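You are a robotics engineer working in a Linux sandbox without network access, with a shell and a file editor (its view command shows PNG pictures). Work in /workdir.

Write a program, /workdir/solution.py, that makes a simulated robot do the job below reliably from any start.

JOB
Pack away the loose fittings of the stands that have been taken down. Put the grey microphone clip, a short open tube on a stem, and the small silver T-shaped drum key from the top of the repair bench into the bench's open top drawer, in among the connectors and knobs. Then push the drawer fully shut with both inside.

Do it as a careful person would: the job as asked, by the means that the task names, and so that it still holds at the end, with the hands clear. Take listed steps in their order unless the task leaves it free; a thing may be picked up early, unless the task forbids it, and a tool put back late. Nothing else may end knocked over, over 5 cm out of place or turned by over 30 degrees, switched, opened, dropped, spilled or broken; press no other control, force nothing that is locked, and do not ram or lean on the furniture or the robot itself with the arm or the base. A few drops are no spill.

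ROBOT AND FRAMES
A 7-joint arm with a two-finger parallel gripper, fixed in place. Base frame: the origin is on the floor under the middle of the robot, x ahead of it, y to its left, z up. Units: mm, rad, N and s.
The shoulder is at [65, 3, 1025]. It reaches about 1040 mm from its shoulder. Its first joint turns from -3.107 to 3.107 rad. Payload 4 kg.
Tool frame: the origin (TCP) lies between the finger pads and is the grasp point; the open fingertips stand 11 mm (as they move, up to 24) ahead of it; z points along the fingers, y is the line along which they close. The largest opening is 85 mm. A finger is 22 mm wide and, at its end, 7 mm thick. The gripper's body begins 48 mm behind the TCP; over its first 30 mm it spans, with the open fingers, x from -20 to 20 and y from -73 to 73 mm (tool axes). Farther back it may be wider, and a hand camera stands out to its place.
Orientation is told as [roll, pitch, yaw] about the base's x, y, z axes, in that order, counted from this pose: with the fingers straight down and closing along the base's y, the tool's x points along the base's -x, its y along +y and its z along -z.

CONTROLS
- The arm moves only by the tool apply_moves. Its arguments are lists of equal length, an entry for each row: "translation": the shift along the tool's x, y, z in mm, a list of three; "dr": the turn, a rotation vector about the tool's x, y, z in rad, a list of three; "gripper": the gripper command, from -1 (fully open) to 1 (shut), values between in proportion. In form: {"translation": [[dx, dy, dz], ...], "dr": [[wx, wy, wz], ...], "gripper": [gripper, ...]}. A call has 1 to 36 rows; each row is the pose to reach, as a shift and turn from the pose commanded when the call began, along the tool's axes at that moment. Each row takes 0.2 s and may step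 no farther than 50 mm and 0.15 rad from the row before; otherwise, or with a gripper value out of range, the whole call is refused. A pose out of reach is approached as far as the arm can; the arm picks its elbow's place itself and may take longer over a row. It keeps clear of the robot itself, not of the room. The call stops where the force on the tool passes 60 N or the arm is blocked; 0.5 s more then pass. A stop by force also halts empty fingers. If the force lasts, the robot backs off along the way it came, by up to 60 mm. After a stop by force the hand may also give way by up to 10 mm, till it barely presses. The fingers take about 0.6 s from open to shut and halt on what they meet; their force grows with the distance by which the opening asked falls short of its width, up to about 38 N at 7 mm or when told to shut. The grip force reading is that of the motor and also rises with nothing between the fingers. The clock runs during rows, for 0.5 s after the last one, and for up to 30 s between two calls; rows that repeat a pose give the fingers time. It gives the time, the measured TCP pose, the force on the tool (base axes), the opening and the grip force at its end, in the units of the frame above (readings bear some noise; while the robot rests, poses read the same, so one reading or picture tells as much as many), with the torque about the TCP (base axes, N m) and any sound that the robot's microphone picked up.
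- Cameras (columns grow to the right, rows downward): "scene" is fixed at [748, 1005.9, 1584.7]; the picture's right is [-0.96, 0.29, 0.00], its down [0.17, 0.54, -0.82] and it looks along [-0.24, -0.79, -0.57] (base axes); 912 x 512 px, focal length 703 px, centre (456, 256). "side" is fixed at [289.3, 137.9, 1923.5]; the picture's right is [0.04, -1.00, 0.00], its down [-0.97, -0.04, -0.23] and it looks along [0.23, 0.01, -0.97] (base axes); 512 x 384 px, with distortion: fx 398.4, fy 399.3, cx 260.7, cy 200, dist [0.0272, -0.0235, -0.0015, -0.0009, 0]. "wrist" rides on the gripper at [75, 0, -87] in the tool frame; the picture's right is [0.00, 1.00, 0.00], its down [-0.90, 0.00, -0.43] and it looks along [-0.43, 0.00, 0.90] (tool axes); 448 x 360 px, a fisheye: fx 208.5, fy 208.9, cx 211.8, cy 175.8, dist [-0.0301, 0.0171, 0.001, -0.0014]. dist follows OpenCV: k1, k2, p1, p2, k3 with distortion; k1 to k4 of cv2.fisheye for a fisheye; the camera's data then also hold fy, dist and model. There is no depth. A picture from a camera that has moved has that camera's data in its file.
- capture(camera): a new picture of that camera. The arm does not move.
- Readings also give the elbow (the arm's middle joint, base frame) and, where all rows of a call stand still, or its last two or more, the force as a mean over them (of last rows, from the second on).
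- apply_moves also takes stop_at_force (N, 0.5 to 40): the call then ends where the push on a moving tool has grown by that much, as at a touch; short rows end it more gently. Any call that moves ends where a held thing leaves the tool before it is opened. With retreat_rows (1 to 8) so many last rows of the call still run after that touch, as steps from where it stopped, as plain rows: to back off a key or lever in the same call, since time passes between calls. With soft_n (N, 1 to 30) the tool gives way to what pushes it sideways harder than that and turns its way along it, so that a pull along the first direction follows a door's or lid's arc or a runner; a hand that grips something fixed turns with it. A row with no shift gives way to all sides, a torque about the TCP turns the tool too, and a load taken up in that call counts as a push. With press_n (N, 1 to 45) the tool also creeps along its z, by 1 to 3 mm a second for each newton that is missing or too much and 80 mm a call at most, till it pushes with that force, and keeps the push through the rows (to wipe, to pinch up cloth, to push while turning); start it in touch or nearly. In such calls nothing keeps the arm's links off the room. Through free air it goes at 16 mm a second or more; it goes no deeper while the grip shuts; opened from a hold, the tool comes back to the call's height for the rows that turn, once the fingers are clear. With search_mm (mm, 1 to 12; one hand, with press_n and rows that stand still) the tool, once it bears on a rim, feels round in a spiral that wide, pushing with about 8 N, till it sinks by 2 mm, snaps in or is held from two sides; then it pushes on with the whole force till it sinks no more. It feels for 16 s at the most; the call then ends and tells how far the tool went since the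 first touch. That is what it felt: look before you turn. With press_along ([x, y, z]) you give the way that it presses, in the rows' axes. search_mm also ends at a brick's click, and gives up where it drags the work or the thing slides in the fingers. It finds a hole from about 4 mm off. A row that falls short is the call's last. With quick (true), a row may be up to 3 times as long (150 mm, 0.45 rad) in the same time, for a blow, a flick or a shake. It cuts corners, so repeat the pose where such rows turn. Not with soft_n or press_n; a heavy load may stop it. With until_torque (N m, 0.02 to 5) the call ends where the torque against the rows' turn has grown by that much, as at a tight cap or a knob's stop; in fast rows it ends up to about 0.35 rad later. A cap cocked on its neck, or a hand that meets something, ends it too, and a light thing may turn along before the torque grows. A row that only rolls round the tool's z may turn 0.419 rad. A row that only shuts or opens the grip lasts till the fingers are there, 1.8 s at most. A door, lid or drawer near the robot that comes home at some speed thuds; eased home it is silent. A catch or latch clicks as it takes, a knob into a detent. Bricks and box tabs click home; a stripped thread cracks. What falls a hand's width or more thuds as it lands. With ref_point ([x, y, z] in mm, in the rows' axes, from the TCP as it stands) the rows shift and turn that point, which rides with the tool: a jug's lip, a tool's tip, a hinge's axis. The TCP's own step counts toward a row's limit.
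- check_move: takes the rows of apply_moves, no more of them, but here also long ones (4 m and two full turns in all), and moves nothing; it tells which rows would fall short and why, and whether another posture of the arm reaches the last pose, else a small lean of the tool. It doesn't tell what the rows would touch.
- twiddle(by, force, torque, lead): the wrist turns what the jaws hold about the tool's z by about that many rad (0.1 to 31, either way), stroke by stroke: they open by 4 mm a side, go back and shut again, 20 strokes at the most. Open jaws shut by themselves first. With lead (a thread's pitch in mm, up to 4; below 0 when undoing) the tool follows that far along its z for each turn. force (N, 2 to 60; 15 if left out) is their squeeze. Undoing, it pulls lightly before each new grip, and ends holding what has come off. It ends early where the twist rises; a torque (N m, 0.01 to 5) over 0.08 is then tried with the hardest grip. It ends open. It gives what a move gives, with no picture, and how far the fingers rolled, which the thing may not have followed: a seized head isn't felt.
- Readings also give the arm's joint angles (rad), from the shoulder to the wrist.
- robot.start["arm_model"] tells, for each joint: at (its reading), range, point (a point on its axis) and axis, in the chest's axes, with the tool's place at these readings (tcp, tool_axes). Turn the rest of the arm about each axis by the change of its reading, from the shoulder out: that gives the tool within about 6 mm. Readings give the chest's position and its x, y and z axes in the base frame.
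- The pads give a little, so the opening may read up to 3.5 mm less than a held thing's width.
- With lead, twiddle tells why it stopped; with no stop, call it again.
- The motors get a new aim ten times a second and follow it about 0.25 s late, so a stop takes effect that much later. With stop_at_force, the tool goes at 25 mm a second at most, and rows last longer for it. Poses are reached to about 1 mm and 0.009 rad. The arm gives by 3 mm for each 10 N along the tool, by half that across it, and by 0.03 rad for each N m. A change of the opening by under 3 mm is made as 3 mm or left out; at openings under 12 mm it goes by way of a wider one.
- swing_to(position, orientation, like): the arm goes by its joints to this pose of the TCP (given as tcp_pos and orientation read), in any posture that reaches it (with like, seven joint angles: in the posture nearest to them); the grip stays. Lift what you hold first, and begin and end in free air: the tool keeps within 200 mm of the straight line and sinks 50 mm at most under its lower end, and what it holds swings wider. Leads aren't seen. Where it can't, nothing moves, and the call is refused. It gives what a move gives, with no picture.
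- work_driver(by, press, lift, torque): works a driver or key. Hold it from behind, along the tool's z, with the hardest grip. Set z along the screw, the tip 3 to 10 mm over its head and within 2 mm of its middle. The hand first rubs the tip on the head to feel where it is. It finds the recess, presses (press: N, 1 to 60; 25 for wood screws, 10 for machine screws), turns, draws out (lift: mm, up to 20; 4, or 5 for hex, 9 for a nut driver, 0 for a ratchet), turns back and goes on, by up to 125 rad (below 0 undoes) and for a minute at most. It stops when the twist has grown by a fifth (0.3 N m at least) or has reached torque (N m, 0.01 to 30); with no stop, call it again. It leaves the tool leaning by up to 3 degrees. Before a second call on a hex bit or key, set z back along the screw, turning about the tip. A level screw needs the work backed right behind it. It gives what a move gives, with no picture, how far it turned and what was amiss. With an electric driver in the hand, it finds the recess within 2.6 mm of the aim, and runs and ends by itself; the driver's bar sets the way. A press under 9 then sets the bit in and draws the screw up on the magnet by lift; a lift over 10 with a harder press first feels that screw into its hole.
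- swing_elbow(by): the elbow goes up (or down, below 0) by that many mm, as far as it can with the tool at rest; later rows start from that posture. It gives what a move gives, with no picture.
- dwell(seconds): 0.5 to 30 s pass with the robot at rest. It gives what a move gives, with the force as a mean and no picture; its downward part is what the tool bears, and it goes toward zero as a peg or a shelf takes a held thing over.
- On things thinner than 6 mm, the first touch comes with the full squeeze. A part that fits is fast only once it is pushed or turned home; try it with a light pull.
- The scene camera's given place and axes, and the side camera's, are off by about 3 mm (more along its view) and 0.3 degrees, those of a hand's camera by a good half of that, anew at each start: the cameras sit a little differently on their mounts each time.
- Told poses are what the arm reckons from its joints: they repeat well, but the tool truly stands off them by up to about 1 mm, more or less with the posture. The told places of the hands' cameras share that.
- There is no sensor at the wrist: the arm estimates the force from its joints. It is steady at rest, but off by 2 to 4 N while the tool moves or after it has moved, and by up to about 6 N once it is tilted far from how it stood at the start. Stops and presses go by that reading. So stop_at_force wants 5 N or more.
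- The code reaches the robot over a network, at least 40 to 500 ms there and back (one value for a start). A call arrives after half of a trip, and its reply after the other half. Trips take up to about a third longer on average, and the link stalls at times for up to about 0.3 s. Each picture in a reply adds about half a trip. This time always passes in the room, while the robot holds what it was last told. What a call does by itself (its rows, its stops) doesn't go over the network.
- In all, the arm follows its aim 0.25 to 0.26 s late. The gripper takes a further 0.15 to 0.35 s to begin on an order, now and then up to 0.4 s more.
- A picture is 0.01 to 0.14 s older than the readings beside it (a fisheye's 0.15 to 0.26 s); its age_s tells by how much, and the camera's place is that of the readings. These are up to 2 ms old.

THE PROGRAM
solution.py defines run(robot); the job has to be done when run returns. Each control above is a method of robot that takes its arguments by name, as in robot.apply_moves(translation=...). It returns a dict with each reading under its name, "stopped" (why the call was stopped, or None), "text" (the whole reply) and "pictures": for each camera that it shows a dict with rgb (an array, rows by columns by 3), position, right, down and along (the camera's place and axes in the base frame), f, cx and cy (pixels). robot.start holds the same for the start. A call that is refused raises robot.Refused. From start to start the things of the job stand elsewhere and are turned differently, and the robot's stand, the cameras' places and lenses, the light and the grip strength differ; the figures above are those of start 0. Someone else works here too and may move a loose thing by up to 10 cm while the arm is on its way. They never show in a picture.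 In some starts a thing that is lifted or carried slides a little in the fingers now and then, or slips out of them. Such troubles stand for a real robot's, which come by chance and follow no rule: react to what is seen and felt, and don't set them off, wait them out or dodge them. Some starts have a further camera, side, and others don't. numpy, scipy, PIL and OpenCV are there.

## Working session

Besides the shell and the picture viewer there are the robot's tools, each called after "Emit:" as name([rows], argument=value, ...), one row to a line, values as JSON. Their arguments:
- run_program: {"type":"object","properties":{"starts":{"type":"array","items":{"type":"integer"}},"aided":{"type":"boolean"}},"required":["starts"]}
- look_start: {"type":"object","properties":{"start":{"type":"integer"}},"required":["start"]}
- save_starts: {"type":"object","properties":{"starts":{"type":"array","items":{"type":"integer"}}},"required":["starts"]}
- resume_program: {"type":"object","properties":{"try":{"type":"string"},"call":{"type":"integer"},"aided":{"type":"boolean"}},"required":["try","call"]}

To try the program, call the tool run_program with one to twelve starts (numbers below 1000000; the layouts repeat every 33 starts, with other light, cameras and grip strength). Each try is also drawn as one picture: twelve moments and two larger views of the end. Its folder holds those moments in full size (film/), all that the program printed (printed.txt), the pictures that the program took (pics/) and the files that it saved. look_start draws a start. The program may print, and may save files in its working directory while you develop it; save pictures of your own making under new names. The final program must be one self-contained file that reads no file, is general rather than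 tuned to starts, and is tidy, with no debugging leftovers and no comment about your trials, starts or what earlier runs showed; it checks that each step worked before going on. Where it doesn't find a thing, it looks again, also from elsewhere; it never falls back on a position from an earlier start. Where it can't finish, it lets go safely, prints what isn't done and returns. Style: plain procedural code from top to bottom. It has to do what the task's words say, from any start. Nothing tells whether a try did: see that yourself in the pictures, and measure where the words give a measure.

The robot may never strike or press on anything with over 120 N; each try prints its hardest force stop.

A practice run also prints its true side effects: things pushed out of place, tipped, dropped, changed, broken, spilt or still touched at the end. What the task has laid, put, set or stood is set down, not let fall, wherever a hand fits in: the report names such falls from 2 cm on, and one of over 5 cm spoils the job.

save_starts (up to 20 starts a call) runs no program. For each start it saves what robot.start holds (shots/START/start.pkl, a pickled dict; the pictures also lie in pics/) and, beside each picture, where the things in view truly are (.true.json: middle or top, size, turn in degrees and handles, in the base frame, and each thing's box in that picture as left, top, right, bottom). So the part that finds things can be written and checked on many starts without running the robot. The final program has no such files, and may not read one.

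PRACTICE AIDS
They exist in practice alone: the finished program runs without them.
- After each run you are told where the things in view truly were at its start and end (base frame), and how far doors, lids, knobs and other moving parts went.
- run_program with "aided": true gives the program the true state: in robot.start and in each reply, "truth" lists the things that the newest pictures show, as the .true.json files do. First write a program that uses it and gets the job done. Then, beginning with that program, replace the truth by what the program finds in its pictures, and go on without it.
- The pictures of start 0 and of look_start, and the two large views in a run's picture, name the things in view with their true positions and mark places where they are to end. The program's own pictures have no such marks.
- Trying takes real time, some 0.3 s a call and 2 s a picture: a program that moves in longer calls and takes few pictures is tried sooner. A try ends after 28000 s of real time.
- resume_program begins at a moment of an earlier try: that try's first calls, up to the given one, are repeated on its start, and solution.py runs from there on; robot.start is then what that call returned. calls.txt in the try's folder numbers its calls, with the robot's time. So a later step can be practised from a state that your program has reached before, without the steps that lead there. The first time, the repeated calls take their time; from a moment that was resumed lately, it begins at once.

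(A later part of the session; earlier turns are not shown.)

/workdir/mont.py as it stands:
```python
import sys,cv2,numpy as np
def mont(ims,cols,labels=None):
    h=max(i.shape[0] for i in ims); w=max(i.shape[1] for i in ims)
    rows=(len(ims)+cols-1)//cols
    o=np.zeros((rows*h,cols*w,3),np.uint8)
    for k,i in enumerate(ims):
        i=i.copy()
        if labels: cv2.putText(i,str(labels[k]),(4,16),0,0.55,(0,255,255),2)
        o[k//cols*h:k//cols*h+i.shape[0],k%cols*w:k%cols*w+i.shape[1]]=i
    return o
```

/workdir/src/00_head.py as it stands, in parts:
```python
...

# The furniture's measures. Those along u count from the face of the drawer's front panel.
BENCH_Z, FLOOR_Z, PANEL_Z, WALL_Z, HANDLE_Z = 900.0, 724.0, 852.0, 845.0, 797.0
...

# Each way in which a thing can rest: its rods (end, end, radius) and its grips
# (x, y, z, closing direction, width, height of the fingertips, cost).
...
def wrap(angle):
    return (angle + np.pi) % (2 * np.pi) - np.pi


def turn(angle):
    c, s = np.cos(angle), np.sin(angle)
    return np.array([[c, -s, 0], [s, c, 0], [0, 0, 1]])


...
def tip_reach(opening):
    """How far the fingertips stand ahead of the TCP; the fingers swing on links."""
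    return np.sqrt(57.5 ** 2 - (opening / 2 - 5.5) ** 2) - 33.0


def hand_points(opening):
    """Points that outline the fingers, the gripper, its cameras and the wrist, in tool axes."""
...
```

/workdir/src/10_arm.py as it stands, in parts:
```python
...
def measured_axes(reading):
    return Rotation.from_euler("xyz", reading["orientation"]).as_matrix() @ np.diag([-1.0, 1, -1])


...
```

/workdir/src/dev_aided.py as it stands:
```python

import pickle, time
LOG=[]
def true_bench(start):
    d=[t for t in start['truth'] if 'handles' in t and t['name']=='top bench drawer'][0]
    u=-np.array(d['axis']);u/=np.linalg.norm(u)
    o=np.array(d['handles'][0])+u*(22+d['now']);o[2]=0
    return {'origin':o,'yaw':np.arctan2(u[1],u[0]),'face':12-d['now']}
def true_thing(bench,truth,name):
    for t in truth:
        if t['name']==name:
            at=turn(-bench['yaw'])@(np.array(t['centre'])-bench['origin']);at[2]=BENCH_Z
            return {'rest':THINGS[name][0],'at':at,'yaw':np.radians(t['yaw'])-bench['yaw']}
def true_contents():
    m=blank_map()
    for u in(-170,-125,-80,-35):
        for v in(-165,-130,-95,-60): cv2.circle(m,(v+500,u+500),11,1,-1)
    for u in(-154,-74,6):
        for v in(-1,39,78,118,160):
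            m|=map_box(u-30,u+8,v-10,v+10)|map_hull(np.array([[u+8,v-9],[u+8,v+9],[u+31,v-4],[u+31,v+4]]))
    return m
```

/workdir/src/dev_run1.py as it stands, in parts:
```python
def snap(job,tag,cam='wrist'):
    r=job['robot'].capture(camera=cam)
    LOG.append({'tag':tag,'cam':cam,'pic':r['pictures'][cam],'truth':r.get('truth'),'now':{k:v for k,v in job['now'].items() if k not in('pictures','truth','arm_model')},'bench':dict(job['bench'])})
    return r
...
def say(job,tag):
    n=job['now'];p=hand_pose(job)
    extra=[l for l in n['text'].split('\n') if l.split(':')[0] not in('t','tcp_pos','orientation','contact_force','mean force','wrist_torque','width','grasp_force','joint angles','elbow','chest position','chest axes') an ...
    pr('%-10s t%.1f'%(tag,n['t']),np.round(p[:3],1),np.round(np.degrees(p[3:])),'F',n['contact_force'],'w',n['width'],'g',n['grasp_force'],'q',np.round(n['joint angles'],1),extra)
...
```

View /workdir/v/a.png

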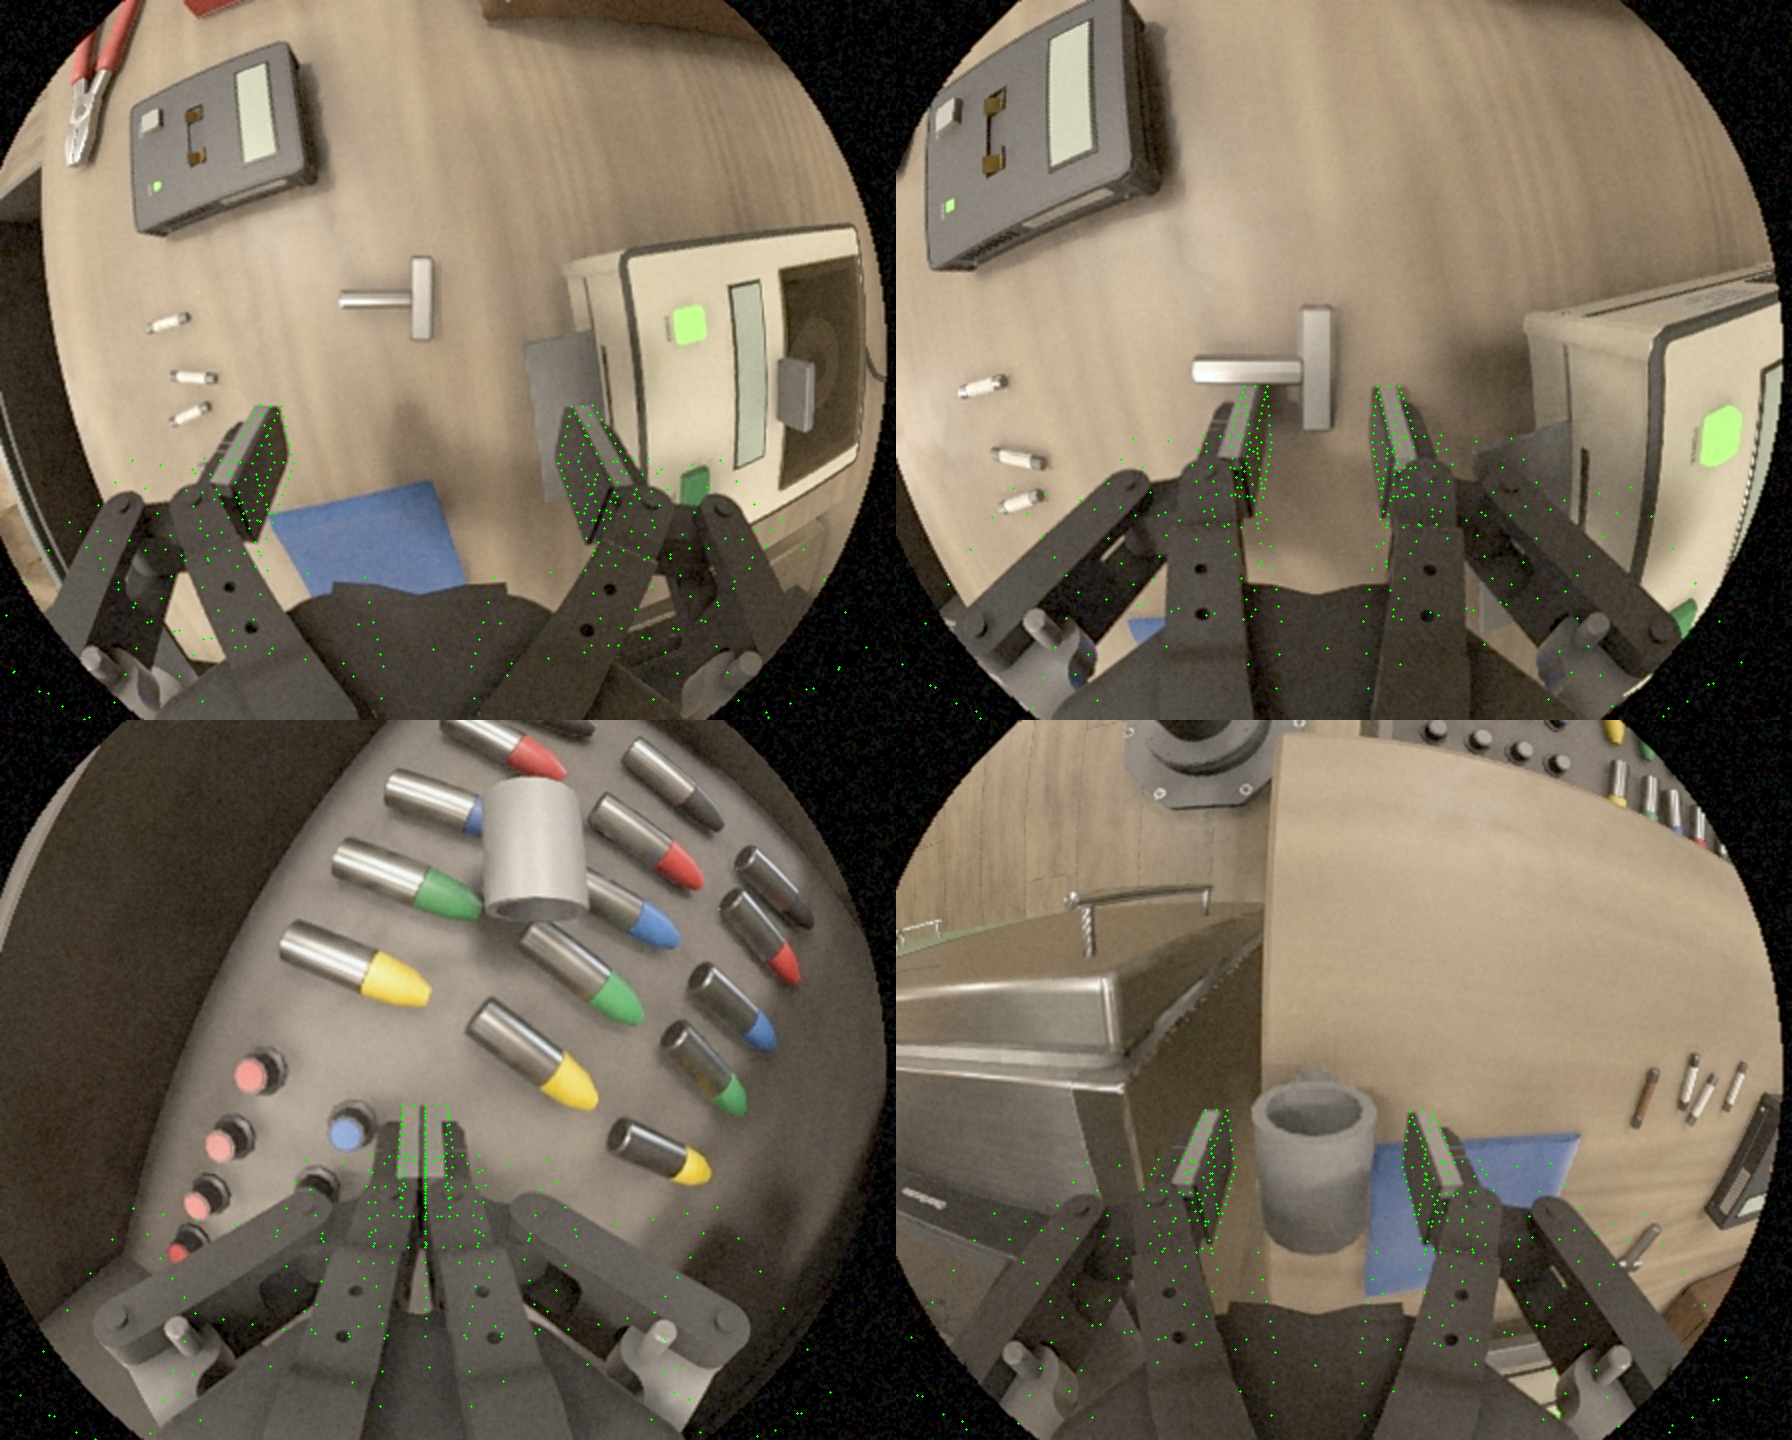

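```bash
cd /workdir && cat > src/20_see.py <<'E'


# ---------------------------------------------------------------- pictures

def project(view, points):
    """The pixels of points in the base frame; far outside for points that the lens doesn't see."""
    axes = np.array([view["right"], view["down"], view["along"]], np.float32)
    x, y, z = np.moveaxis((np.float32(points) - np.float32(view["position"])) @ axes.T, -1, 0)
    aside = np.hypot(x, y) + 1e-6
    angle, k = np.arctan2(aside, z), np.float32(view.get("dist", np.zeros(5)))
    if view.get("model") == "fisheye":
        radius = angle * np.polyval(np.r_[k[::-1], np.float32(1)], angle ** 2)
    else:
        slope = np.tan(np.minimum(angle, 0.8))
        radius = slope * (1 + k[0] * slope ** 2 + k[1] * slope ** 4)
    scale = np.where(angle < 1.5, radius, 9) / aside
    return np.float32(np.stack([view["cx"] + view["f"] * x * scale,
                                view["cy"] + view.get("fy", view["f"]) * y * scale], -1))


def view_of(reading, camera):
    """A camera's data with layers: light, warmth and greenness as logarithms, and what is in sight."""
    view = dict(reading["pictures"][camera])
    red, green, blue = cv2.split(np.log(cv2.GaussianBlur(np.float32(view["rgb"]), (0, 0), 0.6) + 12))
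    seen = np.ones(red.shape, np.float32)
    if camera == "wrist":
        rows, columns = np.indices(red.shape)
        seen[np.hypot(columns - view["cx"], rows - view["cy"]) > 1.09 * view["f"]] = 0
        hand, tip = hand_points(reading["width"]), tip_reach(reading["width"])
        hand = hand[(abs(hand[:, 0]) <= 20) & (hand[:, 2] >= -85)]
        pixels = np.rint(project(view, hand @ measured_axes(reading).T + reading["tcp_pos"])).astype(np.int32)
        parts = [hand[:, 2] < tip - 61]
        for side in (hand[:, 1] >= 0, hand[:, 1] <= 0):
            parts += [side & (hand[:, 2] > tip - 39) & (abs(hand[:, 0]) < 12), side & (hand[:, 2] < tip - 37)]
        for part in parts:
            cv2.fillConvexPoly(seen, cv2.convexHull(pixels[part]), 0)
    seen = cv2.erode(seen, np.ones((5, 5)), borderValue=0)
    view["layers"] = cv2.merge([(red + green + blue) / 3, red - blue, 2 * green - red - blue, seen])
    return view


def look(job, camera="wrist"):
    return view_of(dict(job["now"], pictures=job["robot"].capture(camera=camera)["pictures"]), camera)


def sample(view, bench, points):
    """The view's layers at a table of points in the bench's frame."""
    pixels = project(view, np.float32(points) @ np.float32(turn(bench["yaw"]).T) + np.float32(bench["origin"]))
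    return cv2.remap(view["layers"], pixels, None, cv2.INTER_LINEAR)


def level_grid(us, vs, z):
    return np.stack(np.broadcast_arrays(np.float32(us)[:, None], np.float32(vs), np.float32(z)), -1)


# ---------------------------------------------------------------- finding the bench and its drawer

def edge_maps(plan, step):
    """How clearly straight edges across u and across v, and bright bars across u, show in a plan view."""
    seen = cv2.erode(np.float32(plan[..., 3] > 0.99), np.ones((3, 3)))[..., None]
    length, wide, bar = int(70 / step) | 1, int(50 / step) | 1, max(round(6 / step), 1)
    maps = {}
    for kind, order, box in (("u", (0, 1), (length, 1)), ("v", (1, 0), (1, length))):
        change = cv2.blur(cv2.Sobel(plan[..., :3], cv2.CV_32F, *order, ksize=1) * seen, box)
        strength = np.tanh(cv2.sqrt(cv2.transform(change * change, np.ones((1, 3)))) / (0.12 + 0.04 * step))
        maps[kind] = strength - cv2.blur(strength, (1, wide) if kind == "u" else (wide, 1))
    light = cv2.blur(plan[..., 0], (length, 1))
    ridge = light - np.maximum(np.roll(light, bar, 0), np.roll(light, -bar, 0))
    maps["bar"] = 3 * np.tanh(np.maximum(ridge, 0) / 0.25) * cv2.erode(seen, np.ones((2 * bar + 1, length)))
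    return maps


def fit_bench(views, guess, span, step, turns, faces):
    """The frame near the guess, and the drawer's place in it, at which most of their edges show."""
    margin, count = int(480 / step), 2 * int(span / step) + 1
    line = (np.arange(count + 2 * margin) - margin - count // 2) * step
    wide = (np.arange(int(1.42 * len(line))) - int(1.42 * len(line)) // 2) * step
    plans = {z: [sample(view, guess, level_grid(wide, wide, z)) for view in views]
             for z in {edge[3] for edge in BENCH_EDGES + DRAWER_EDGES}}
    faces = np.unique(np.rint(np.arange(faces[0], faces[1] + 1) / step).astype(int))
    best = {"score": -np.inf}
    for angle in turns:
        spin = turn(-angle)[:2, :2]
        warp = np.c_[spin, len(wide) // 2 - spin @ [len(line) // 2, len(line) // 2]]
        maps = {z: [edge_maps(cv2.warpAffine(plan, warp, (len(line),) * 2, flags=cv2.WARP_INVERSE_MAP | 1), step)
                    for plan in plans[z]] for z in plans}
        sums = []
        for edges, first, rows in ((BENCH_EDGES, 0, count), (DRAWER_EDGES, faces[0], count + len(faces) - 1)):
            total = np.zeros((rows, count), np.float32)
            for kind, u, v, z in edges:
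                row, column = margin + first + round(u / step), margin + round(v / step)
                total += sum(m[kind][row:row + rows, column:column + count] for m in maps[z])
            sums.append(total)
        slid = np.stack([sums[1][i:i + count] for i in range(len(faces))])
        scores = sums[0] + slid.max(0)
        row, column = np.unravel_index(scores.argmax(), scores.shape)
        DBG.append((scores[row, column], angle, row, column))
        if scores[row, column] > best["score"]:
            shift = turn(guess["yaw"] + angle) @ [(row - count // 2) * step, (column - count // 2) * step, 0]
            best = {"origin": guess["origin"] + shift, "yaw": guess["yaw"] + angle,
                    "face": faces[slid[:, row, column].argmax()] * step, "score": scores[row, column]}
    return best
E
cat > dev.py <<'E'
import pickle,glob,json,time,sys
from mont import mont
for f in sorted(glob.glob('src/[0-9]*.py')): exec(compile(open(f).read(),f,'exec'))
exec(open('src/dev_aided.py').read())
DBG=[]
np.set_printoptions(precision=1,suppress=True,linewidth=200)
def load(n):
    s=pickle.load(open(f'shots/{n}/start.pkl','rb'));th={}
    for f in glob.glob(f'shots/{n}/pics/*.true.json'):
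        for t in json.load(open(f))['things']:
            if 'top' not in t: th[t['name']]=t
    s['truth']=list(th.values())
    return s
SHOTS=sorted(int(d.split('/')[1]) for d in glob.glob('shots/*'))
def vw(e): return view_of(dict(e['now'],pictures={e['cam']:e['pic']}),e['cam'])
def berr(b,t): return np.r_[(turn(-t['yaw'])@(b['origin']-t['origin']))[:2],np.degrees(wrap(b['yaw']-t['yaw'])),b['face']-t['face']]
def rgbplan(view,b,us,vs,z,gain=1.0):
    px=project(view,level_grid(us,vs,z)@turn(b['yaw']).T+b['origin'])
    return np.ascontiguousarray((np.clip(cv2.remap(view['rgb'],px,None,cv2.INTER_CUBIC)[...,::-1]/255.*gain,0,1)**0.7*255).astype(np.uint8))
E
python3 - <<'E'
exec(open('dev.py').read())
# profiles across the furniture's edges, from wrist survey and drawer views
R=sorted(glob.glob('runs/008*/log.pkl'))
ims=[]
for r in R[:3]:
    L=pickle.load(open(r,'rb'));e=L[1];v=vw(e);b=e['bench']
    im=rgbplan(v,b,np.arange(40,-300,-1),np.arange(290,-290,-1),848,1.5)
    for u in (0,-238,-220,-210): cv2.line(im,(280,40-u),(300,40-u),(0,255,0),1)
    for vv in (210,-210,232,-232,222,-222): cv2.line(im,(290-vv,200),(290-vv,215),(0,255,0),1)
    ims.append(im)
    e=L[0];v=vw(e)
    im=rgbplan(v,b,np.arange(240,-100,-1),np.arange(290,-290,-1),900)
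    ims.append(im)
    s=pickle.load(open(r.replace('log','start'),'rb'));v=view_of(s,'scene')
    im=rgbplan(v,b,np.arange(40,-300,-1),np.arange(290,-290,-1),848,1.5);ims.append(im)
cv2.imwrite('v/a.png',mont(ims,3))
E
```

```text
(no output)
```

View /workdir/v/a.png

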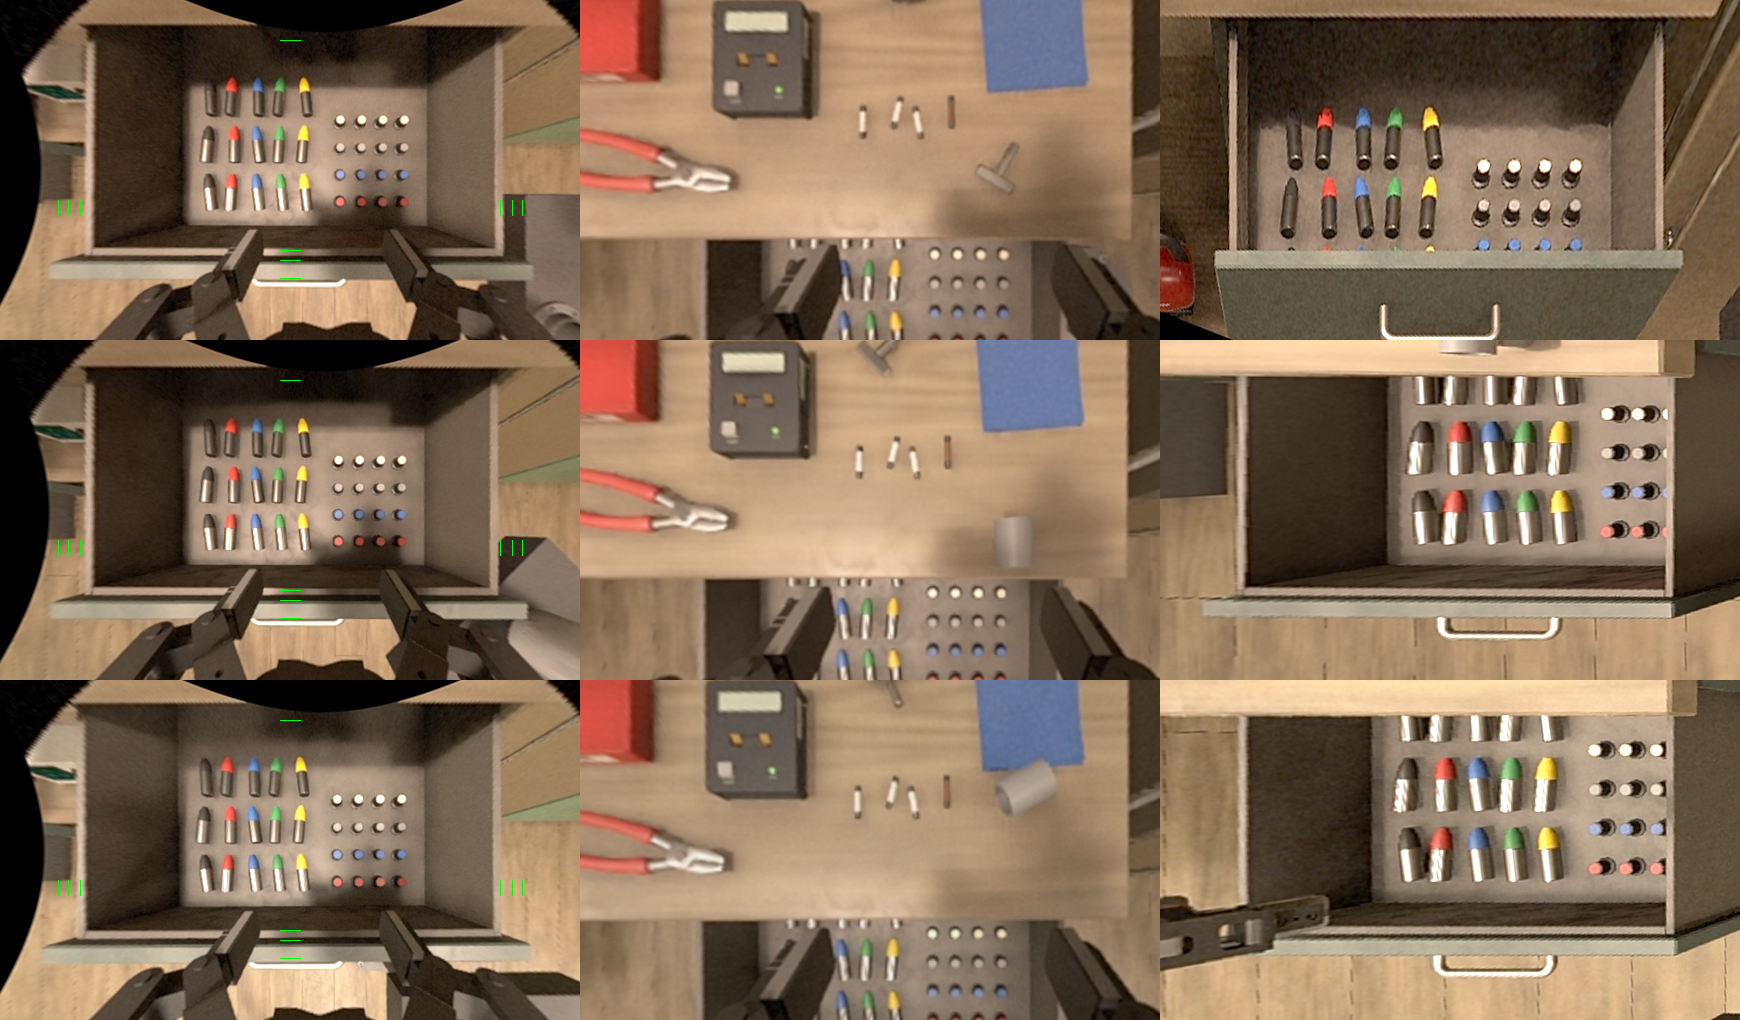

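```bash
cd /workdir && cat > t_cal.py <<'E'
exec(open('dev.py').read())
from scipy.optimize import least_squares
# landmarks: knob caps (red, blue) in all wrist pictures of a run -> fit mount error
def caps(v,b):
    out=[]
    for u,ch in((-170,'r'),(-125,'b')):
        for vv in(-165,-130,-95,-60):
            P=turn(b['yaw'])@[u,vv,741]+b['origin'];q=project(v,P[None])[0]
            d=np.linalg.norm(P-v['position']);r=208*7/d
            x,y=int(q[0]),int(q[1]);R=int(2.3*r)+2
            if x<R or y<R or x>447-R or y>359-R or v['layers'][y-R:y+R+1,x-R:x+R+1,3].min()<1: continue
            w=v['layers'][y-R:y+R+1,x-R:x+R+1,1]*(1 if ch=='r' else -1);w=w-np.median(w)
            if w.max()<0.35: continue
            m=np.clip(w/w.max()-0.4,0,0.2);Y,X=np.indices(m.shape)
            if not 0.4<m.sum()/0.2/(np.pi*r*r)<1.6: continue
            out.append((P,np.array([(m*X).sum()/m.sum()+x-R,(m*Y).sum()/m.sum()+y-R])))
    return out
for r in sorted(glob.glob('runs/00[68]*/log.pkl')):
    L=[e for e in pickle.load(open(r,'rb')) if e['cam']=='wrist'];obs=[]
    for e in L:
        if e['tag'] in('push0','shut','end'):continue
        v=vw(e);c=caps(v,e['bench'])
        if len(c)>=2: obs.append((v,np.array([a for a,_ in c]),np.array([a for _,a in c]),e['tag']))
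    def res(x):
        o=[]
        for v,P,q,_ in obs:
            A=np.array([v['right'],v['down'],v['along']]);B=Rotation.from_rotvec(x[:3]).as_matrix()@A
            w=dict(v,right=B[0],down=B[1],along=B[2],position=v['position']+x[3:6]@A)
            o.append((project(w,P+np.r_[x[6:8],0]).astype(float)-q).ravel())
        return np.r_[np.concatenate(o),x[:3]/0.02*0.3,x[3:6]/4*0.3,x[6:8]/0.7*.3]
    f=least_squares(res,np.zeros(8),loss='soft_l1',f_scale=0.5,x_scale=[.01]*3+[1]*5,diff_step=None,jac=lambda x:np.array([(res(x+d)-res(x-d))/2/d.sum() for d in np.diag([.002]*3+[.3]*5)]).T)
    print(r[5:19],len(obs),'rms0 %.2f rms %.2f'%(np.sqrt(np.mean(res(0*f.x)**2)),np.sqrt(np.mean(f.fun**2))),'rot deg',np.round(np.degrees(f.x[:3]),2),'t',f.x[3:6],'o',f.x[6:], 'survey err px',(project(obs[0][0],obs[0][1])-obs[0][2]).mean(0))
E
timeout 300 python3 -u t_cal.py
```

```text
006_start0/log 6 rms0 1.26 rms 0.37 rot deg [0.5 0.3 0.2] t [ 2.5 -1.1  1.7] o [ 1.1 -0.3] survey err px [-0.   1.6]
006_start1/log 6 rms0 1.50 rms 0.20 rot deg [ 0.  -0.6 -0.2] t [-1.6  2.6  0.9] o [-0.9 -0.4] survey err px [0.9 1.6]
008_start1335/ 6 rms0 1.02 rms 0.23 rot deg [-0.4  0.1  0.1] t [-1.2  3.1 -0.4] o [-0.8 -0.3] survey err px [-1.5  0.4]
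008_start2669/ 10 rms0 1.23 rms 0.37 rot deg [ 0.3 -0.4 -0. ] t [-0.1 -0.5 -1.7] o [-0.1 -0.5] survey err px [1.1 1. ]
008_start3303/ 7 rms0 0.87 rms 0.54 rot deg [ 0.4 -0.2 -0.3] t [-0.1 -2.   2.6] o [0.3 1.2] survey err px [1.1 0.6]
008_start5284/ 11 rms0 1.24 rms 0.75 rot deg [ 0.2 -0.3  0.2] t [-0.9 -0.5  2.9] o [-0.8 -0.2] survey err px [-0.1 -0.4]
008_start6606/ 3 rms0 1.85 rms 0.26 rot deg [-0.8 -0.3  0. ] t [ 1.   6.6 -1. ] o [0.2 0. ] survey err px [2.1 2. ]
008_start9910/ 11 rms0 1.46 rms 0.36 rot deg [ 0.5 -0.2  0. ] t [-1.3  0.8 -1.9] o [ 0.3 -0.1] survey err px [-0.   2.1]
```

```bash
cd /workdir && cat > t_prof.py <<'E'
exec(open('dev.py').read())
V=[]
for n in SHOTS:
    s=load(n);b=true_bench(s)
    V+=[(view_of(s,c),b) for c in s['pictures']]
zs=np.arange(920,640,-1.)
def prof(kind,rng,along):
    acc=0;cnt=0
    for v,b in V:
        P=[]
        for a in along:
            G=np.stack(np.broadcast_arrays(*( (rng[None,:],a,zs[:,None]) if kind=='u' else (a,rng[None,:],zs[:,None]))),-1)
            P.append(sample(v,b,G))
        P=np.array(P);seen=(P[...,3]>.99).all(0);m=P[...,:3].mean(0)
        gx=cv2.Sobel(m,cv2.CV_32F,1,0,ksize=1);gy=cv2.Sobel(m,cv2.CV_32F,0,1,ksize=1)
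        seen=cv2.erode(seen.astype(np.uint8),np.ones((3,3)))
        acc=acc+np.tanh(np.sqrt((gx**2+gy**2).sum(-1))/0.15)*seen;cnt=cnt+seen
    a=acc/np.maximum(cnt,1)
    from scipy.ndimage import maximum_filter
    g=cv2.GaussianBlur(a,(0,0),1);pk=np.argwhere((g==maximum_filter(g,9))&(g>0.38))
    print(kind,along[0],[(int(rng[j]),int(zs[i]),round(float(g[i,j]),2)) for i,j in pk])
    return cv2.applyColorMap((np.clip(a/0.9,0,1)*255).astype(np.uint8),cv2.COLORMAP_JET)
A=prof('u',np.arange(-300,60.),np.arange(80,200,10));B=prof('u',np.arange(-300,60.),np.arange(-45,46,10));C=prof('v',np.arange(-280,280.),np.arange(-190,-50,10));D=prof('v',np.arange(-300,-200.),np.arange(20,120,10))
cv2.imwrite('v/a.png',np.hstack([A,B,C,D]))
E
timeout 500 python3 -u t_prof.py
```

```text
u 80 [(-211, 913, 0.41), (-197, 909, 0.41), (-204, 907, 0.43), (-206, 899, 0.43), (0, 895, 0.61), (-220, 893, 0.46), (-1, 861, 0.61), (-216, 859, 0.69), (-238, 851, 0.55), (-215, 849, 0.71), (-212, 840, 0.71), (-221, 825, 0.54), (-200, 781, 0.41), (-203, 763, 0.4), (-243, 752, 0.46), (-212, 726, 0.47), (-240, 723, 0.44), (-235, 699, 0.41), (-220, 698, 0.42), (-229, 679, 0.46), (-223, 656, 0.45)]
u -45 [(-205, 904, 0.48), (-230, 903, 0.44), (-206, 898, 0.49), (-227, 896, 0.44), (0, 895, 0.58), (-226, 888, 0.43), (-240, 882, 0.47), (-239, 873, 0.46), (-2, 863, 0.58), (-220, 853, 0.62), (-238, 852, 0.55), (-221, 825, 0.55), (-271, 801, 0.82), (14, 757, 0.39), (-243, 752, 0.51), (23, 747, 0.42), (-149, 740, 0.43), (-69, 738, 0.46), (-271, 736, 0.42), (-46, 734, 0.39), (15, 730, 0.39), (-272, 721, 0.41), (-213, 717, 0.5), (-236, 701, 0.43), (-222, 698, 0.49), (-224, 674, 0.49), (-223, 653, 0.48)]
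v -190 [(136, 914, 0.4), (67, 912, 0.38), (-3, 909, 0.39), (37, 909, 0.41), (188, 909, 0.39), (4, 904, 0.4), (151, 900, 0.43), (196, 899, 0.39), (47, 898, 0.39), (-21, 897, 0.42), (35, 895, 0.43), (73, 895, 0.41), (142, 895, 0.41), (16, 894, 0.41), (3, 891, 0.42), (-27, 890, 0.42), (17, 889, 0.41), (67, 888, 0.4), (154, 887, 0.44), (-34, 884, 0.38), (33, 884, 0.43), (49, 882, 0.41), (10, 881, 0.42), (2, 879, 0.41), (35, 877, 0.43), (169, 876, 0.46), (80, 875, 0.43), (65, 870, 0.4), (-11, 869, 0.44), (46, 869, 0.42), (13, 867, 0.45), (180, 867, 0.45), (10, 861, 0.45), (-22, 859, 0.43), (-10, 857, 0.45), (11, 853, 0.45), (46, 852, 0.44), (99, 852, 0.45), (26, 850, 0.45), (-8, 849, 0.44), (46, 845, 0.43), (26, 842, 0.45), (62, 841, 0.47), (-214, 839, 0.62), (8, 839, 0.45), (-8, 837, 0.44), (81, 837, 0.45), (118, 833, 0.42), (213, 833, 0.75), (-17, 829, 0.42), (89, 829, 0.48), (15, 828, 0.44), (-6, 825, 0.45), (124, 823, 0.42), (21, 820, 0.43), (87, 819, 0.47), (62, 818, 0.51), (-1, 816, 0.44), (101, 816, 0.47), (133, 816, 0.41), (25, 812, 0.43), (57, 811, 0.51), (93, 811, 0.46), (85, 810, 0.46), (137, 809, 0.41), (-4, 808, 0.45), (125, 808, 0.4), (64, 805, 0.52), (101, 805, 0.45), (-11, 800, 0.44), (-2, 798, 0.44), (70, 797, 0.52), (93, 794, 0.44), (109, 791, 0.47), (29, 789, 0.45), (76, 788, 0.53), (3, 787, 0.41), (27, 784, 0.45), (41, 782, 0.48), (72, 780, 0.54), (110, 779, 0.47), (-11, 776, 0.41), (77, 776, 0.54), (103, 771, 0.48), (29, 766, 0.48), (-10, 765, 0.41), (70, 760, 0.52), (47, 759, 0.47), (8, 758, 0.49), (104, 758, 0.47), (126, 738, 0.5), (-8, 737, 0.55), (7, 737, 0.55), (33, 737, 0.51), (47, 737, 0.48), (72, 736, 0.65), (115, 734, 0.53), (158, 731, 0.41), (-8, 724, 0.52), (33, 723, 0.48), (211, 723, 0.61), (113, 722, 0.5), (-217, 714, 0.39), (48, 706, 0.41),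 (82, 699, 0.5), (41, 697, 0.42), (13, 696, 0.39), (76, 688, 0.46), (34, 685, 0.4), (79, 679, 0.45), (125, 679, 0.4), (41, 676, 0.39)]
v 20 [(-261, 899, 0.7)]
```

View /workdir/v/a.png

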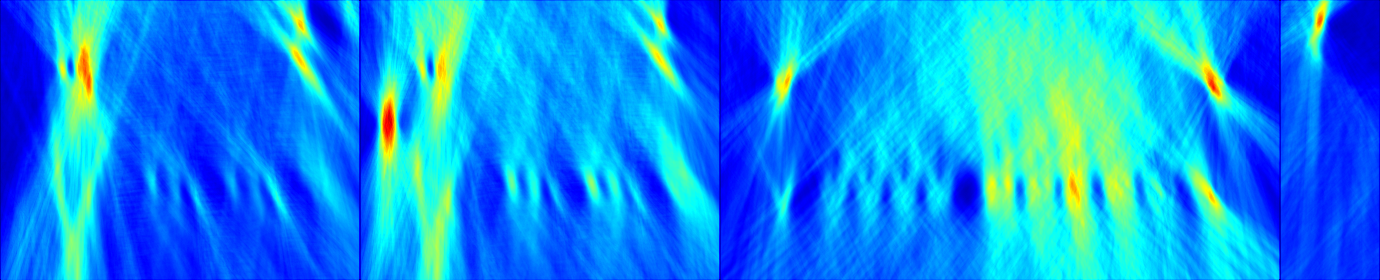

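```bash
cd /workdir && python3 - <<'E'
s=open('src/00_head.py').read()
a=s.index("# The furniture's measures.");b=s.index("# Each way in which")
s=s[:a]+'''# The furniture's measures. The drawer's, along u, count from the face of its front panel.
BENCH_Z, UNDERSIDE_Z, BENCH_END_V = 900.0, 862.0, -260.0
PANEL_Z, PANEL_U, PANEL_V = 852.0, 18.0, 232.0
WALL_Z, FLOOR_Z, INNER_U, INNER_V, OUTER_V = 836.0, 724.0, 26.0, 210.0, 218.0
HANDLE_Z, HANDLE_U, HANDLE_RADIUS = 797.0, -34.0, 3.5
SHUT_FACE_U = 12.0
CONTENTS_HEIGHT = 20.0

# Short pieces of the furniture's edges: (what they lie across, u, v, z).
BENCH_EDGES = ([("u", 0, v, z) for v in range(-220, 400, 75) for z in (BENCH_Z, UNDERSIDE_Z)]
               + [("v", u, BENCH_END_V, BENCH_Z) for u in range(40, 300, 75)])
DRAWER_EDGES = ([("u", u, v, z) for v in range(-175, 176, 70)
                 for u, z in ((0, PANEL_Z), (PANEL_U, PANEL_Z), (INNER_U, WALL_Z))]
                + [("v", u, side * v, z) for u in (65, 135) for side in (1, -1)
                   for v, z in ((INNER_V, WALL_Z), (OUTER_V, WALL_Z), (INNER_V, FLOOR_Z))]
                + [("bar", HANDLE_U, v, HANDLE_Z) for v in (-20, 20)])

'''+s[b:]
open('src/00_head.py','w').write(s)
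s=open('src/20_see.py').read()
a=s.index("def edge_maps")
s=s[:a]+'''def edge_map(plan, kind, step):
    """How clearly a straight edge across u or v, or a bright bar across u, shows in a plan view."""
    if kind == "v":
        return edge_map(cv2.transpose(plan), "u", step).T
    length, gap = int(70 / step) | 1, max(round(7 / step), 1)
    seen = cv2.erode(np.float32(plan[..., 3] > 0.99), np.ones((3, length)))
    plan = cv2.blur(plan, (length, 1))
    if kind == "bar":
        ridge = plan[..., 0] - np.maximum(np.roll(plan[..., 0], gap, 0), np.roll(plan[..., 0], -gap, 0))
        return 3 * np.tanh(np.maximum(ridge, 0) / 0.25) * cv2.erode(seen, np.ones((2 * gap + 1, 1)))
    change = cv2.Sobel(plan, cv2.CV_32F, 0, 1, ksize=1)
    strength = np.tanh(np.sqrt((change * change) @ np.float32([1, 1, 1, 0])) / (0.12 + 0.04 * step)) * seen
    return (strength - cv2.blur(strength, (1, int(50 / step) | 1))) * seen


def fit_bench(views, guess, span, step, turns, faces):
    """The frame near the guess, and the drawer's place in it, at which most of their edges show."""
    margin, count = int(480 / step), 2 * int(span / step) + 1
    size = count + 2 * margin
    half = int(size / 2 * (1 + np.sin(min(max(np.abs(turns)), 0.45))))
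    line = np.arange(-half, half + 1) * step
    kinds = {(kind, z) for kind, _, _, z in BENCH_EDGES + DRAWER_EDGES}
    plans = {z: [sample(view, guess, level_grid(line, line, z)) for view in views] for z in {z for _, z in kinds}}
    faces = np.arange(round(faces[0] / step), round(faces[1] / step) + 1)
    best = {"score": -np.inf}
    for angle in turns:
        spin = turn(-angle)[:2, :2]
        warp = np.c_[spin, half - spin @ [size // 2, size // 2]]
        turned = {z: [cv2.warpAffine(plan, warp, (size, size), flags=cv2.WARP_INVERSE_MAP | cv2.INTER_LINEAR)
                      for plan in plans[z]] for z in plans}
        maps = {(kind, z): sum(edge_map(plan, kind, step) for plan in turned[z]) for kind, z in kinds}
        fixed, sliding = (sum(maps[kind, z][margin + first + round(u / step):, margin + round(v / step):]
                              [:count + more, :count] for kind, u, v, z in edges)
                          for edges, first, more in ((BENCH_EDGES, 0, 0), (DRAWER_EDGES, faces[0], len(faces) - 1)))
        slid = np.stack([sliding[i:i + count] for i in range(len(faces))])
        scores = fixed + slid.max(0)
        row, column = np.unravel_index(scores.argmax(), scores.shape)
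        DBG.append((scores, angle))
        if scores[row, column] > best["score"]:
            shift = turn(guess["yaw"] + angle) @ [(row - count // 2) * step, (column - count // 2) * step, 0]
            best = {"origin": guess["origin"] + shift, "yaw": guess["yaw"] + angle,
                    "face": faces[slid[:, row, column].argmax()] * step, "score": scores[row, column]}
    return best
'''
open('src/20_see.py','w').write(s)
E
cat > t_bench.py <<'E'
exec(open('dev.py').read())
step=float(sys.argv[1]);cams=sys.argv[2].split(',')
for n in eval(sys.argv[3]):
    s=load(n);t=true_bench(s);DBG.clear();t0=time.time()
    g={'origin':np.array([450.,0,0]),'yaw':0.013}
    b=fit_bench([view_of(s,c) for c in cams],g,800,step,np.radians(np.arange(-90,91,3)),(-330,-150))
    dt=time.time()-t0;rival=-9
    for sc,a in DBG:
        c=len(sc)//2;I,J=np.indices(sc.shape);d=turn(-a-g['yaw'])@(t['origin']-g['origin'])
        far=(np.hypot((I-c)*step-d[0],(J-c)*step-d[1])>90)|(abs(wrap(a+g['yaw']-t['yaw']))>0.2)
        rival=max(rival,sc[far].max())
    print(n,berr(b,t),'%.1f rival %.1f  %.1fs'%(b['score'],rival,dt))
E
timeout 500 python3 -u t_bench.py 8 scene,wrist 'SHOTS[::3]'
```

```text
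0 [ 0.4 -5.1  0.7 -2. ] 29.2 rival 18.1  4.2s
3 [  5.2 -11.    0.7  -2. ] 26.1 rival 17.9  4.1s
6 [  1.2 -11.    0.7  38. ] 24.2 rival 19.8  4.5s
9 [-5.6 -5.8  0.7 -2. ] 20.4 rival 14.9  4.4s
12 [ 2.4 -5.7  0.7 -2. ] 28.5 rival 20.4  4.2s
15 [-5.5 -5.7  0.7  6. ] 23.2 rival 18.3  4.5s
18 [-2.9 -4.5  0.7 -2. ] 34.7 rival 21.1  4.6s
21 [ 3.7 -0.4  0.7 -2. ] 30.8 rival 20.6  4.3s
24 [ 5.1 -4.4  0.7 -2. ] 35.1 rival 21.9  4.2s
27 [ 2.2 10.3  0.7 -2. ] 27.6 rival 19.6  4.8s
30 [  2.6 -13.7   0.7 -10. ] 21.2 rival 16.3  4.4s
100 [-4.3 -0.5  0.7 -2. ] 27.4 rival 18.4  4.5s
403 [ 11.8  -8.3   0.7 -18. ] 18.1 rival 17.4  4.1s
706 [ 3.7 -0.4  0.7 -2. ] 28.3 rival 18.9  4.3s
1009 [-5.6 -5.8  0.7  6. ] 31.9 rival 21.0  4.3s
1312 [ 10.3   2.4   0.7 -10. ] 20.4 rival 17.2  4.3s
1615 [  2.6 -13.7   0.7  -2. ] 19.5 rival 14.4  4.4s
1918 [-5.7  2.2  0.7  6. ] 18.1 rival 15.3  4.0s
```

```bash
cd /workdir && cat > t_bench.py <<'E'
exec(open('dev.py').read())
step=float(sys.argv[1]);cams=sys.argv[2].split(',')
for n in eval(sys.argv[3]):
    s=load(n);t=true_bench(s);DBG.clear();t0=time.time()
    g={'origin':np.array([450.,0,0]),'yaw':0.013}
    b=fit_bench([view_of(s,c) for c in cams],g,800,step,np.radians(np.arange(-90,91,3)),(-330,-150))
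    dt=time.time()-t0;rival=(-9,);r2=-9
    for sc,a in DBG:
        c=len(sc)//2;I,J=np.indices(sc.shape);d=turn(-a-g['yaw'])@(t['origin']-g['origin']);da=wrap(a+g['yaw']-t['yaw'])
        far=(np.hypot((I-c)*step-d[0],(J-c)*step-d[1])>60)|(abs(da)>0.2)
        i,j=np.unravel_index(np.where(far,sc,-9).argmax(),sc.shape)
        rival=max(rival,(round(float(sc[i,j]),1),int((i-c)*step-d[0]),int((j-c)*step-d[1]),int(np.degrees(da))))
        r2=max(r2,sc[(abs((I-c)*step-d[0])>60)|(abs(da)>0.2)].max())
    print(n,berr(b,t),'%.1f'%b['score'],rival,'%.1f'%r2)
E
timeout 500 python3 -u t_bench.py 8 scene,wrist 'SHOTS[33::2]' > a.txt & timeout 500 python3 -u t_bench.py 8 scene,wrist 'SHOTS[34::2]' > b.txt; wait; cat a.txt b.txt
```

```text
100 [-4.3 -0.5  0.7 -2. ] 27.4 (24.1, 75, 0, 0) 24.1
302 [ 2.4 -5.7  0.7 -2. ] 34.9 (25.3, 2, -61, 0) 24.3
504 [ 2.3  2.3  0.7 -2. ] 24.7 (20.8, 74, 2, 0) 20.8
706 [ 3.7 -0.4  0.7 -2. ] 28.3 (21.3, 75, 0, 0) 21.3
908 [-6.3  0.2  0.7  6. ] 31.6 (24.4, -6, 64, 0) 21.0
1110 [-4.2 -8.5  0.7  6. ] 20.7 (16.2, -4, -64, 0) 14.3
1312 [ 10.3   2.4   0.7 -10. ] 20.4 (18.6, 66, 2, 0) 18.6
1514 [ 1.  -1.7 -2.3 -2. ] 24.0 (19.3, -62, -9, -2) 19.3
1716 [-7.6 -5.2  0.7  6. ] 20.8 (16.8, -87, -5, 0) 16.8
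1918 [-5.7  2.2  0.7  6. ] 18.1 (17.0, -61, 2, 0) 17.0
201 [-2.9 -3.1  0.7 -2. ] 20.7 (15.5, 77, -3, 0) 15.5
403 [ 11.8  -8.3   0.7 -18. ] 18.1 (17.4, 107, -752, 0) 17.4
605 [  3.1  -3.7   0.7 -10. ] 19.6 (16.4, 3, 84, 0) 14.2
807 [-5.5 -5.7  0.7 -2. ] 22.8 (17.2, -93, -5, 0) 17.2
1009 [-5.6 -5.8  0.7  6. ] 31.9 (23.6, -5, -61, 0) 20.6
1211 [-9.  -4.2 -2.3  6. ] 17.2 (14.5, 63, -4, -2) 14.5
1413 [ 2.3  2.3  0.7 -2. ] 27.2 (21.4, 74, 2, 0) 21.4
1615 [  2.6 -13.7   0.7  -2. ] 19.5 (15.0, -61, -13, 0) 15.0
1817 [-3.5 -6.5  0.7  6. ] 24.6 (19.7, 4, 417, 0) 18.1
2019 [ 1.1 -3.   0.7 -2. ] 25.7 (19.4, 1, 213, 0) 18.5
```

```bash
cd /workdir && python3 - <<'E'
s=open('src/00_head.py').read()
s=s.replace("""# Short pieces of the furniture's edges: (what they lie across, u, v, z).
BENCH_EDGES""","""# Short pieces of the furniture's edges, and the drawer's gaudy contents: (kind of mark, u, v, z).
BENCH_MARKS""").replace("DRAWER_EDGES","DRAWER_MARKS").replace("""for v in (-20, 20)])""","""for v in (-20, 20)]
                + [("specks", u, v, FLOOR_Z + 12) for u in (90, 160) for v in range(-140, 141, 70)])""")
open('src/00_head.py','w').write(s)
s=open('src/20_see.py').read()
s=s.replace("BENCH_EDGES","BENCH_MARKS").replace("DRAWER_EDGES","DRAWER_MARKS").replace("edge_map","mark_map").replace("in edges)","in marks)").replace("for edges,","for marks,")
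s=s.replace('''    """How clearly a straight edge across u or v, or a bright bar across u, shows in a plan view."""
''','''    """How clearly a plan view shows an edge across u or v, a bright bar across u, or coloured specks."""
''')
s=s.replace('''    plan = cv2.blur(plan, (length, 1))
''','''    if kind == "specks":
        tint = (plan - cv2.blur(plan, (length, length))) ** 2 @ np.float32([0, 1, 1, 0])
        share = cv2.blur(np.float32(tint > 0.25) * seen, (length, length))
        return 1.5 * np.minimum(share / 0.06, 1)
    plan = cv2.blur(plan, (length, 1))
''')
open('src/20_see.py','w').write(s)
E
sed -i 's/far=(np.hypot((I-c)\*step-d\[0\],(J-c)\*step-d\[1\])>60)/far=(np.hypot((I-c)*step-d[0],(J-c)*step-d[1])>130)/' t_bench.py
timeout 560 python3 -u t_bench.py 8 scene,wrist 'SHOTS[0::2]' > a.txt & timeout 560 python3 -u t_bench.py 8 scene,wrist 'SHOTS[1::2]' > b.txt; wait; cat a.txt b.txt | awk '{print}' | sed 's/  */ /g' | paste - - 
```

```text
0 [ 0.4 -5.1 0.7 -2. ] 50.5 (28.9, 128, -29, 0) 43.9	2 [-3.5 -6.5 0.7 -2. ] 44.7 (29.7, 121, 27, 90) 40.8
4 [-5.6 -5.8 0.7 6. ] 41.3 (29.2, 2, 138, 0) 36.0	6 [ 1.2 -11. 0.7 38. ] 44.7 (32.2, 1, 141, 0) 33.8
8 [-3.7 1.5 0.7 -2. ] 50.9 (33.2, -3, 145, 0) 37.9	10 [-3.9 -2.9 0.7 -2. ] 47.0 (32.8, 4, -18, -86) 41.9
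12 [ 2.4 -5.7 0.7 -2. ] 47.5 (32.5, 2, 130, 0) 35.1	14 [ 3.1 -3.7 0.7 -18. ] 42.1 (34.2, 3, 140, 0) 35.6
16 [ 2.4 -5.7 0.7 -2. ] 51.0 (32.0, 194, 21, 90) 45.2	18 [-2.9 -4.5 0.7 -2. ] 51.6 (32.4, -2, 139, 0) 39.4
20 [-3.7 1.5 0.7 -2. ] 51.8 (32.1, 132, 1, 0) 44.7	22 [-6.3 0.2 0.7 -2. ] 55.7 (34.6, -6, 144, 0) 43.3
24 [ 5.1 -4.4 0.7 -2. ] 49.3 (33.9, 5, 139, 0) 39.0	26 [ 3.1 -3.7 0.7 -2. ] 49.3 (34.4, 180, 92, 90) 44.5
28 [ 0.3 2.9 0.7 -2. ] 50.8 (31.0, 31, -29, -14) 47.1	30 [ 2.6 -13.7 0.7 -10. ] 37.7 (28.4, 2, 138, 0) 32.3
32 [ 3.1 -3.7 0.7 -2. ] 55.4 (34.2, 3, 140, 0) 48.7	201 [-2.9 -3.1 0.7 -2. ] 38.4 (26.5, 155, -18, -89) 33.2
403 [11.8 -8.3 0.7 -2. ] 38.0 (34.4, 160, -4, -89) 34.8	605 [ 3.1 -3.7 0.7 -18. ] 44.4 (34.0, 115, -12, -89) 38.5
807 [-5.5 -5.7 0.7 -2. ] 42.1 (27.8, 177, 103, 87) 36.5	1009 [-5.6 -5.8 0.7 6. ] 48.1 (32.2, -5, 138, 0) 36.8
1211 [-9. -4.2 -2.3 6. ] 31.9 (25.9, 156, 92, 90) 29.3	1413 [ 2.3 2.3 0.7 -2. ] 50.6 (31.7, 61, -93, -89) 44.8
1615 [ 2.6 -13.7 0.7 -2. ] 41.7 (32.8, -26, -21, -89) 37.2	1817 [-3.5 -6.5 0.7 6. ] 46.9 (30.9, 137, 91, 90) 40.0
2019 [ 1.2 -11. 0.7 -2. ] 46.8 (34.3, 1, 141, 0) 38.9	1 [-4.2 -8.5 0.7 -2. ] 54.2 (34.3, -47, -36, -89) 48.5
3 [ 5.2 -11. 0.7 -2. ] 41.6 (29.6, 139, -2, -89) 34.0	5 [ 2.3 2.3 0.7 -10. ] 46.6 (33.6, 2, 138, 0) 41.1
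7 [-4.2 -8.5 0.7 -2. ] 44.6 (32.0, 8, -20, -89) 44.0	9 [-5.6 -5.8 0.7 -2. ] 42.7 (34.5, 69, -21, -89) 36.2
11 [ -4.8 -11.8 0.7 6. ] 46.2 (32.6, -12, -20, -89) 41.5	13 [ -4.1 -16.5 0.7 -2. ] 47.2 (29.6, 175, 28, 90) 39.5
15 [-5.5 -5.7 0.7 6. ] 35.6 (21.9, 146, 69, 90) 32.8	17 [-6.3 0.2 0.7 -2. ] 53.5 (29.2, -6, 152, 0) 41.8
19 [ 2.4 -5.7 0.7 -2. ] 49.6 (35.8, 20, -11, -86) 43.3	21 [ 3.7 -0.4 0.7 -2. ] 53.0 (34.2, 97, -13, -86) 43.8
23 [ 3.1 -3.7 0.7 -10. ] 47.2 (37.8, 3, 140, 0) 36.6	25 [ 2.4 -5.7 0.7 -2. ] 37.1 (25.5, 2, 146, 0) 28.6
27 [ 2.2 10.3 0.7 -2. ] 49.4 (36.7, 2, 154, 0) 38.6	29 [ 3.3 -7. 0.7 30. ] 41.8 (28.3, 123, -95, 0) 37.2
31 [ 2.4 -5.7 0.7 -2. ] 42.8 (33.2, 2, 146, 0) 36.1	100 [-4.3 -0.5 0.7 -2. ] 50.8 (32.2, 3, 143, 0) 47.5
302 [ 2.4 -5.7 0.7 -2. ] 53.2 (30.1, 2, 138, 0) 42.6	504 [ 2.3 2.3 0.7 -2. ] 47.2 (30.0, 138, 2, 0) 43.3
706 [ 3.7 -0.4 0.7 -2. ] 49.4 (31.5, 151, 76, 90) 42.4	908 [-6.3 0.2 0.7 6. ] 54.5 (36.0, -6, 144, 0) 43.9
1110 [-4.2 -8.5 0.7 6. ] 38.7 (31.3, 183, 100, 90) 31.4	1312 [ 10.3 2.4 0.7 -10. ] 38.2 (35.4, 186, 21, 90) 36.4
1514 [ 0.7 -9.7 -2.3 -2. ] 43.7 (30.7, 184, 20, 90) 39.7	1716 [-7.6 -5.2 0.7 6. ] 37.7 (25.6, 186, 23, 90) 33.7
1918 [-5.7 2.2 0.7 6. ] 37.3 (32.9, 13, -13, -89) 36.2	
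```

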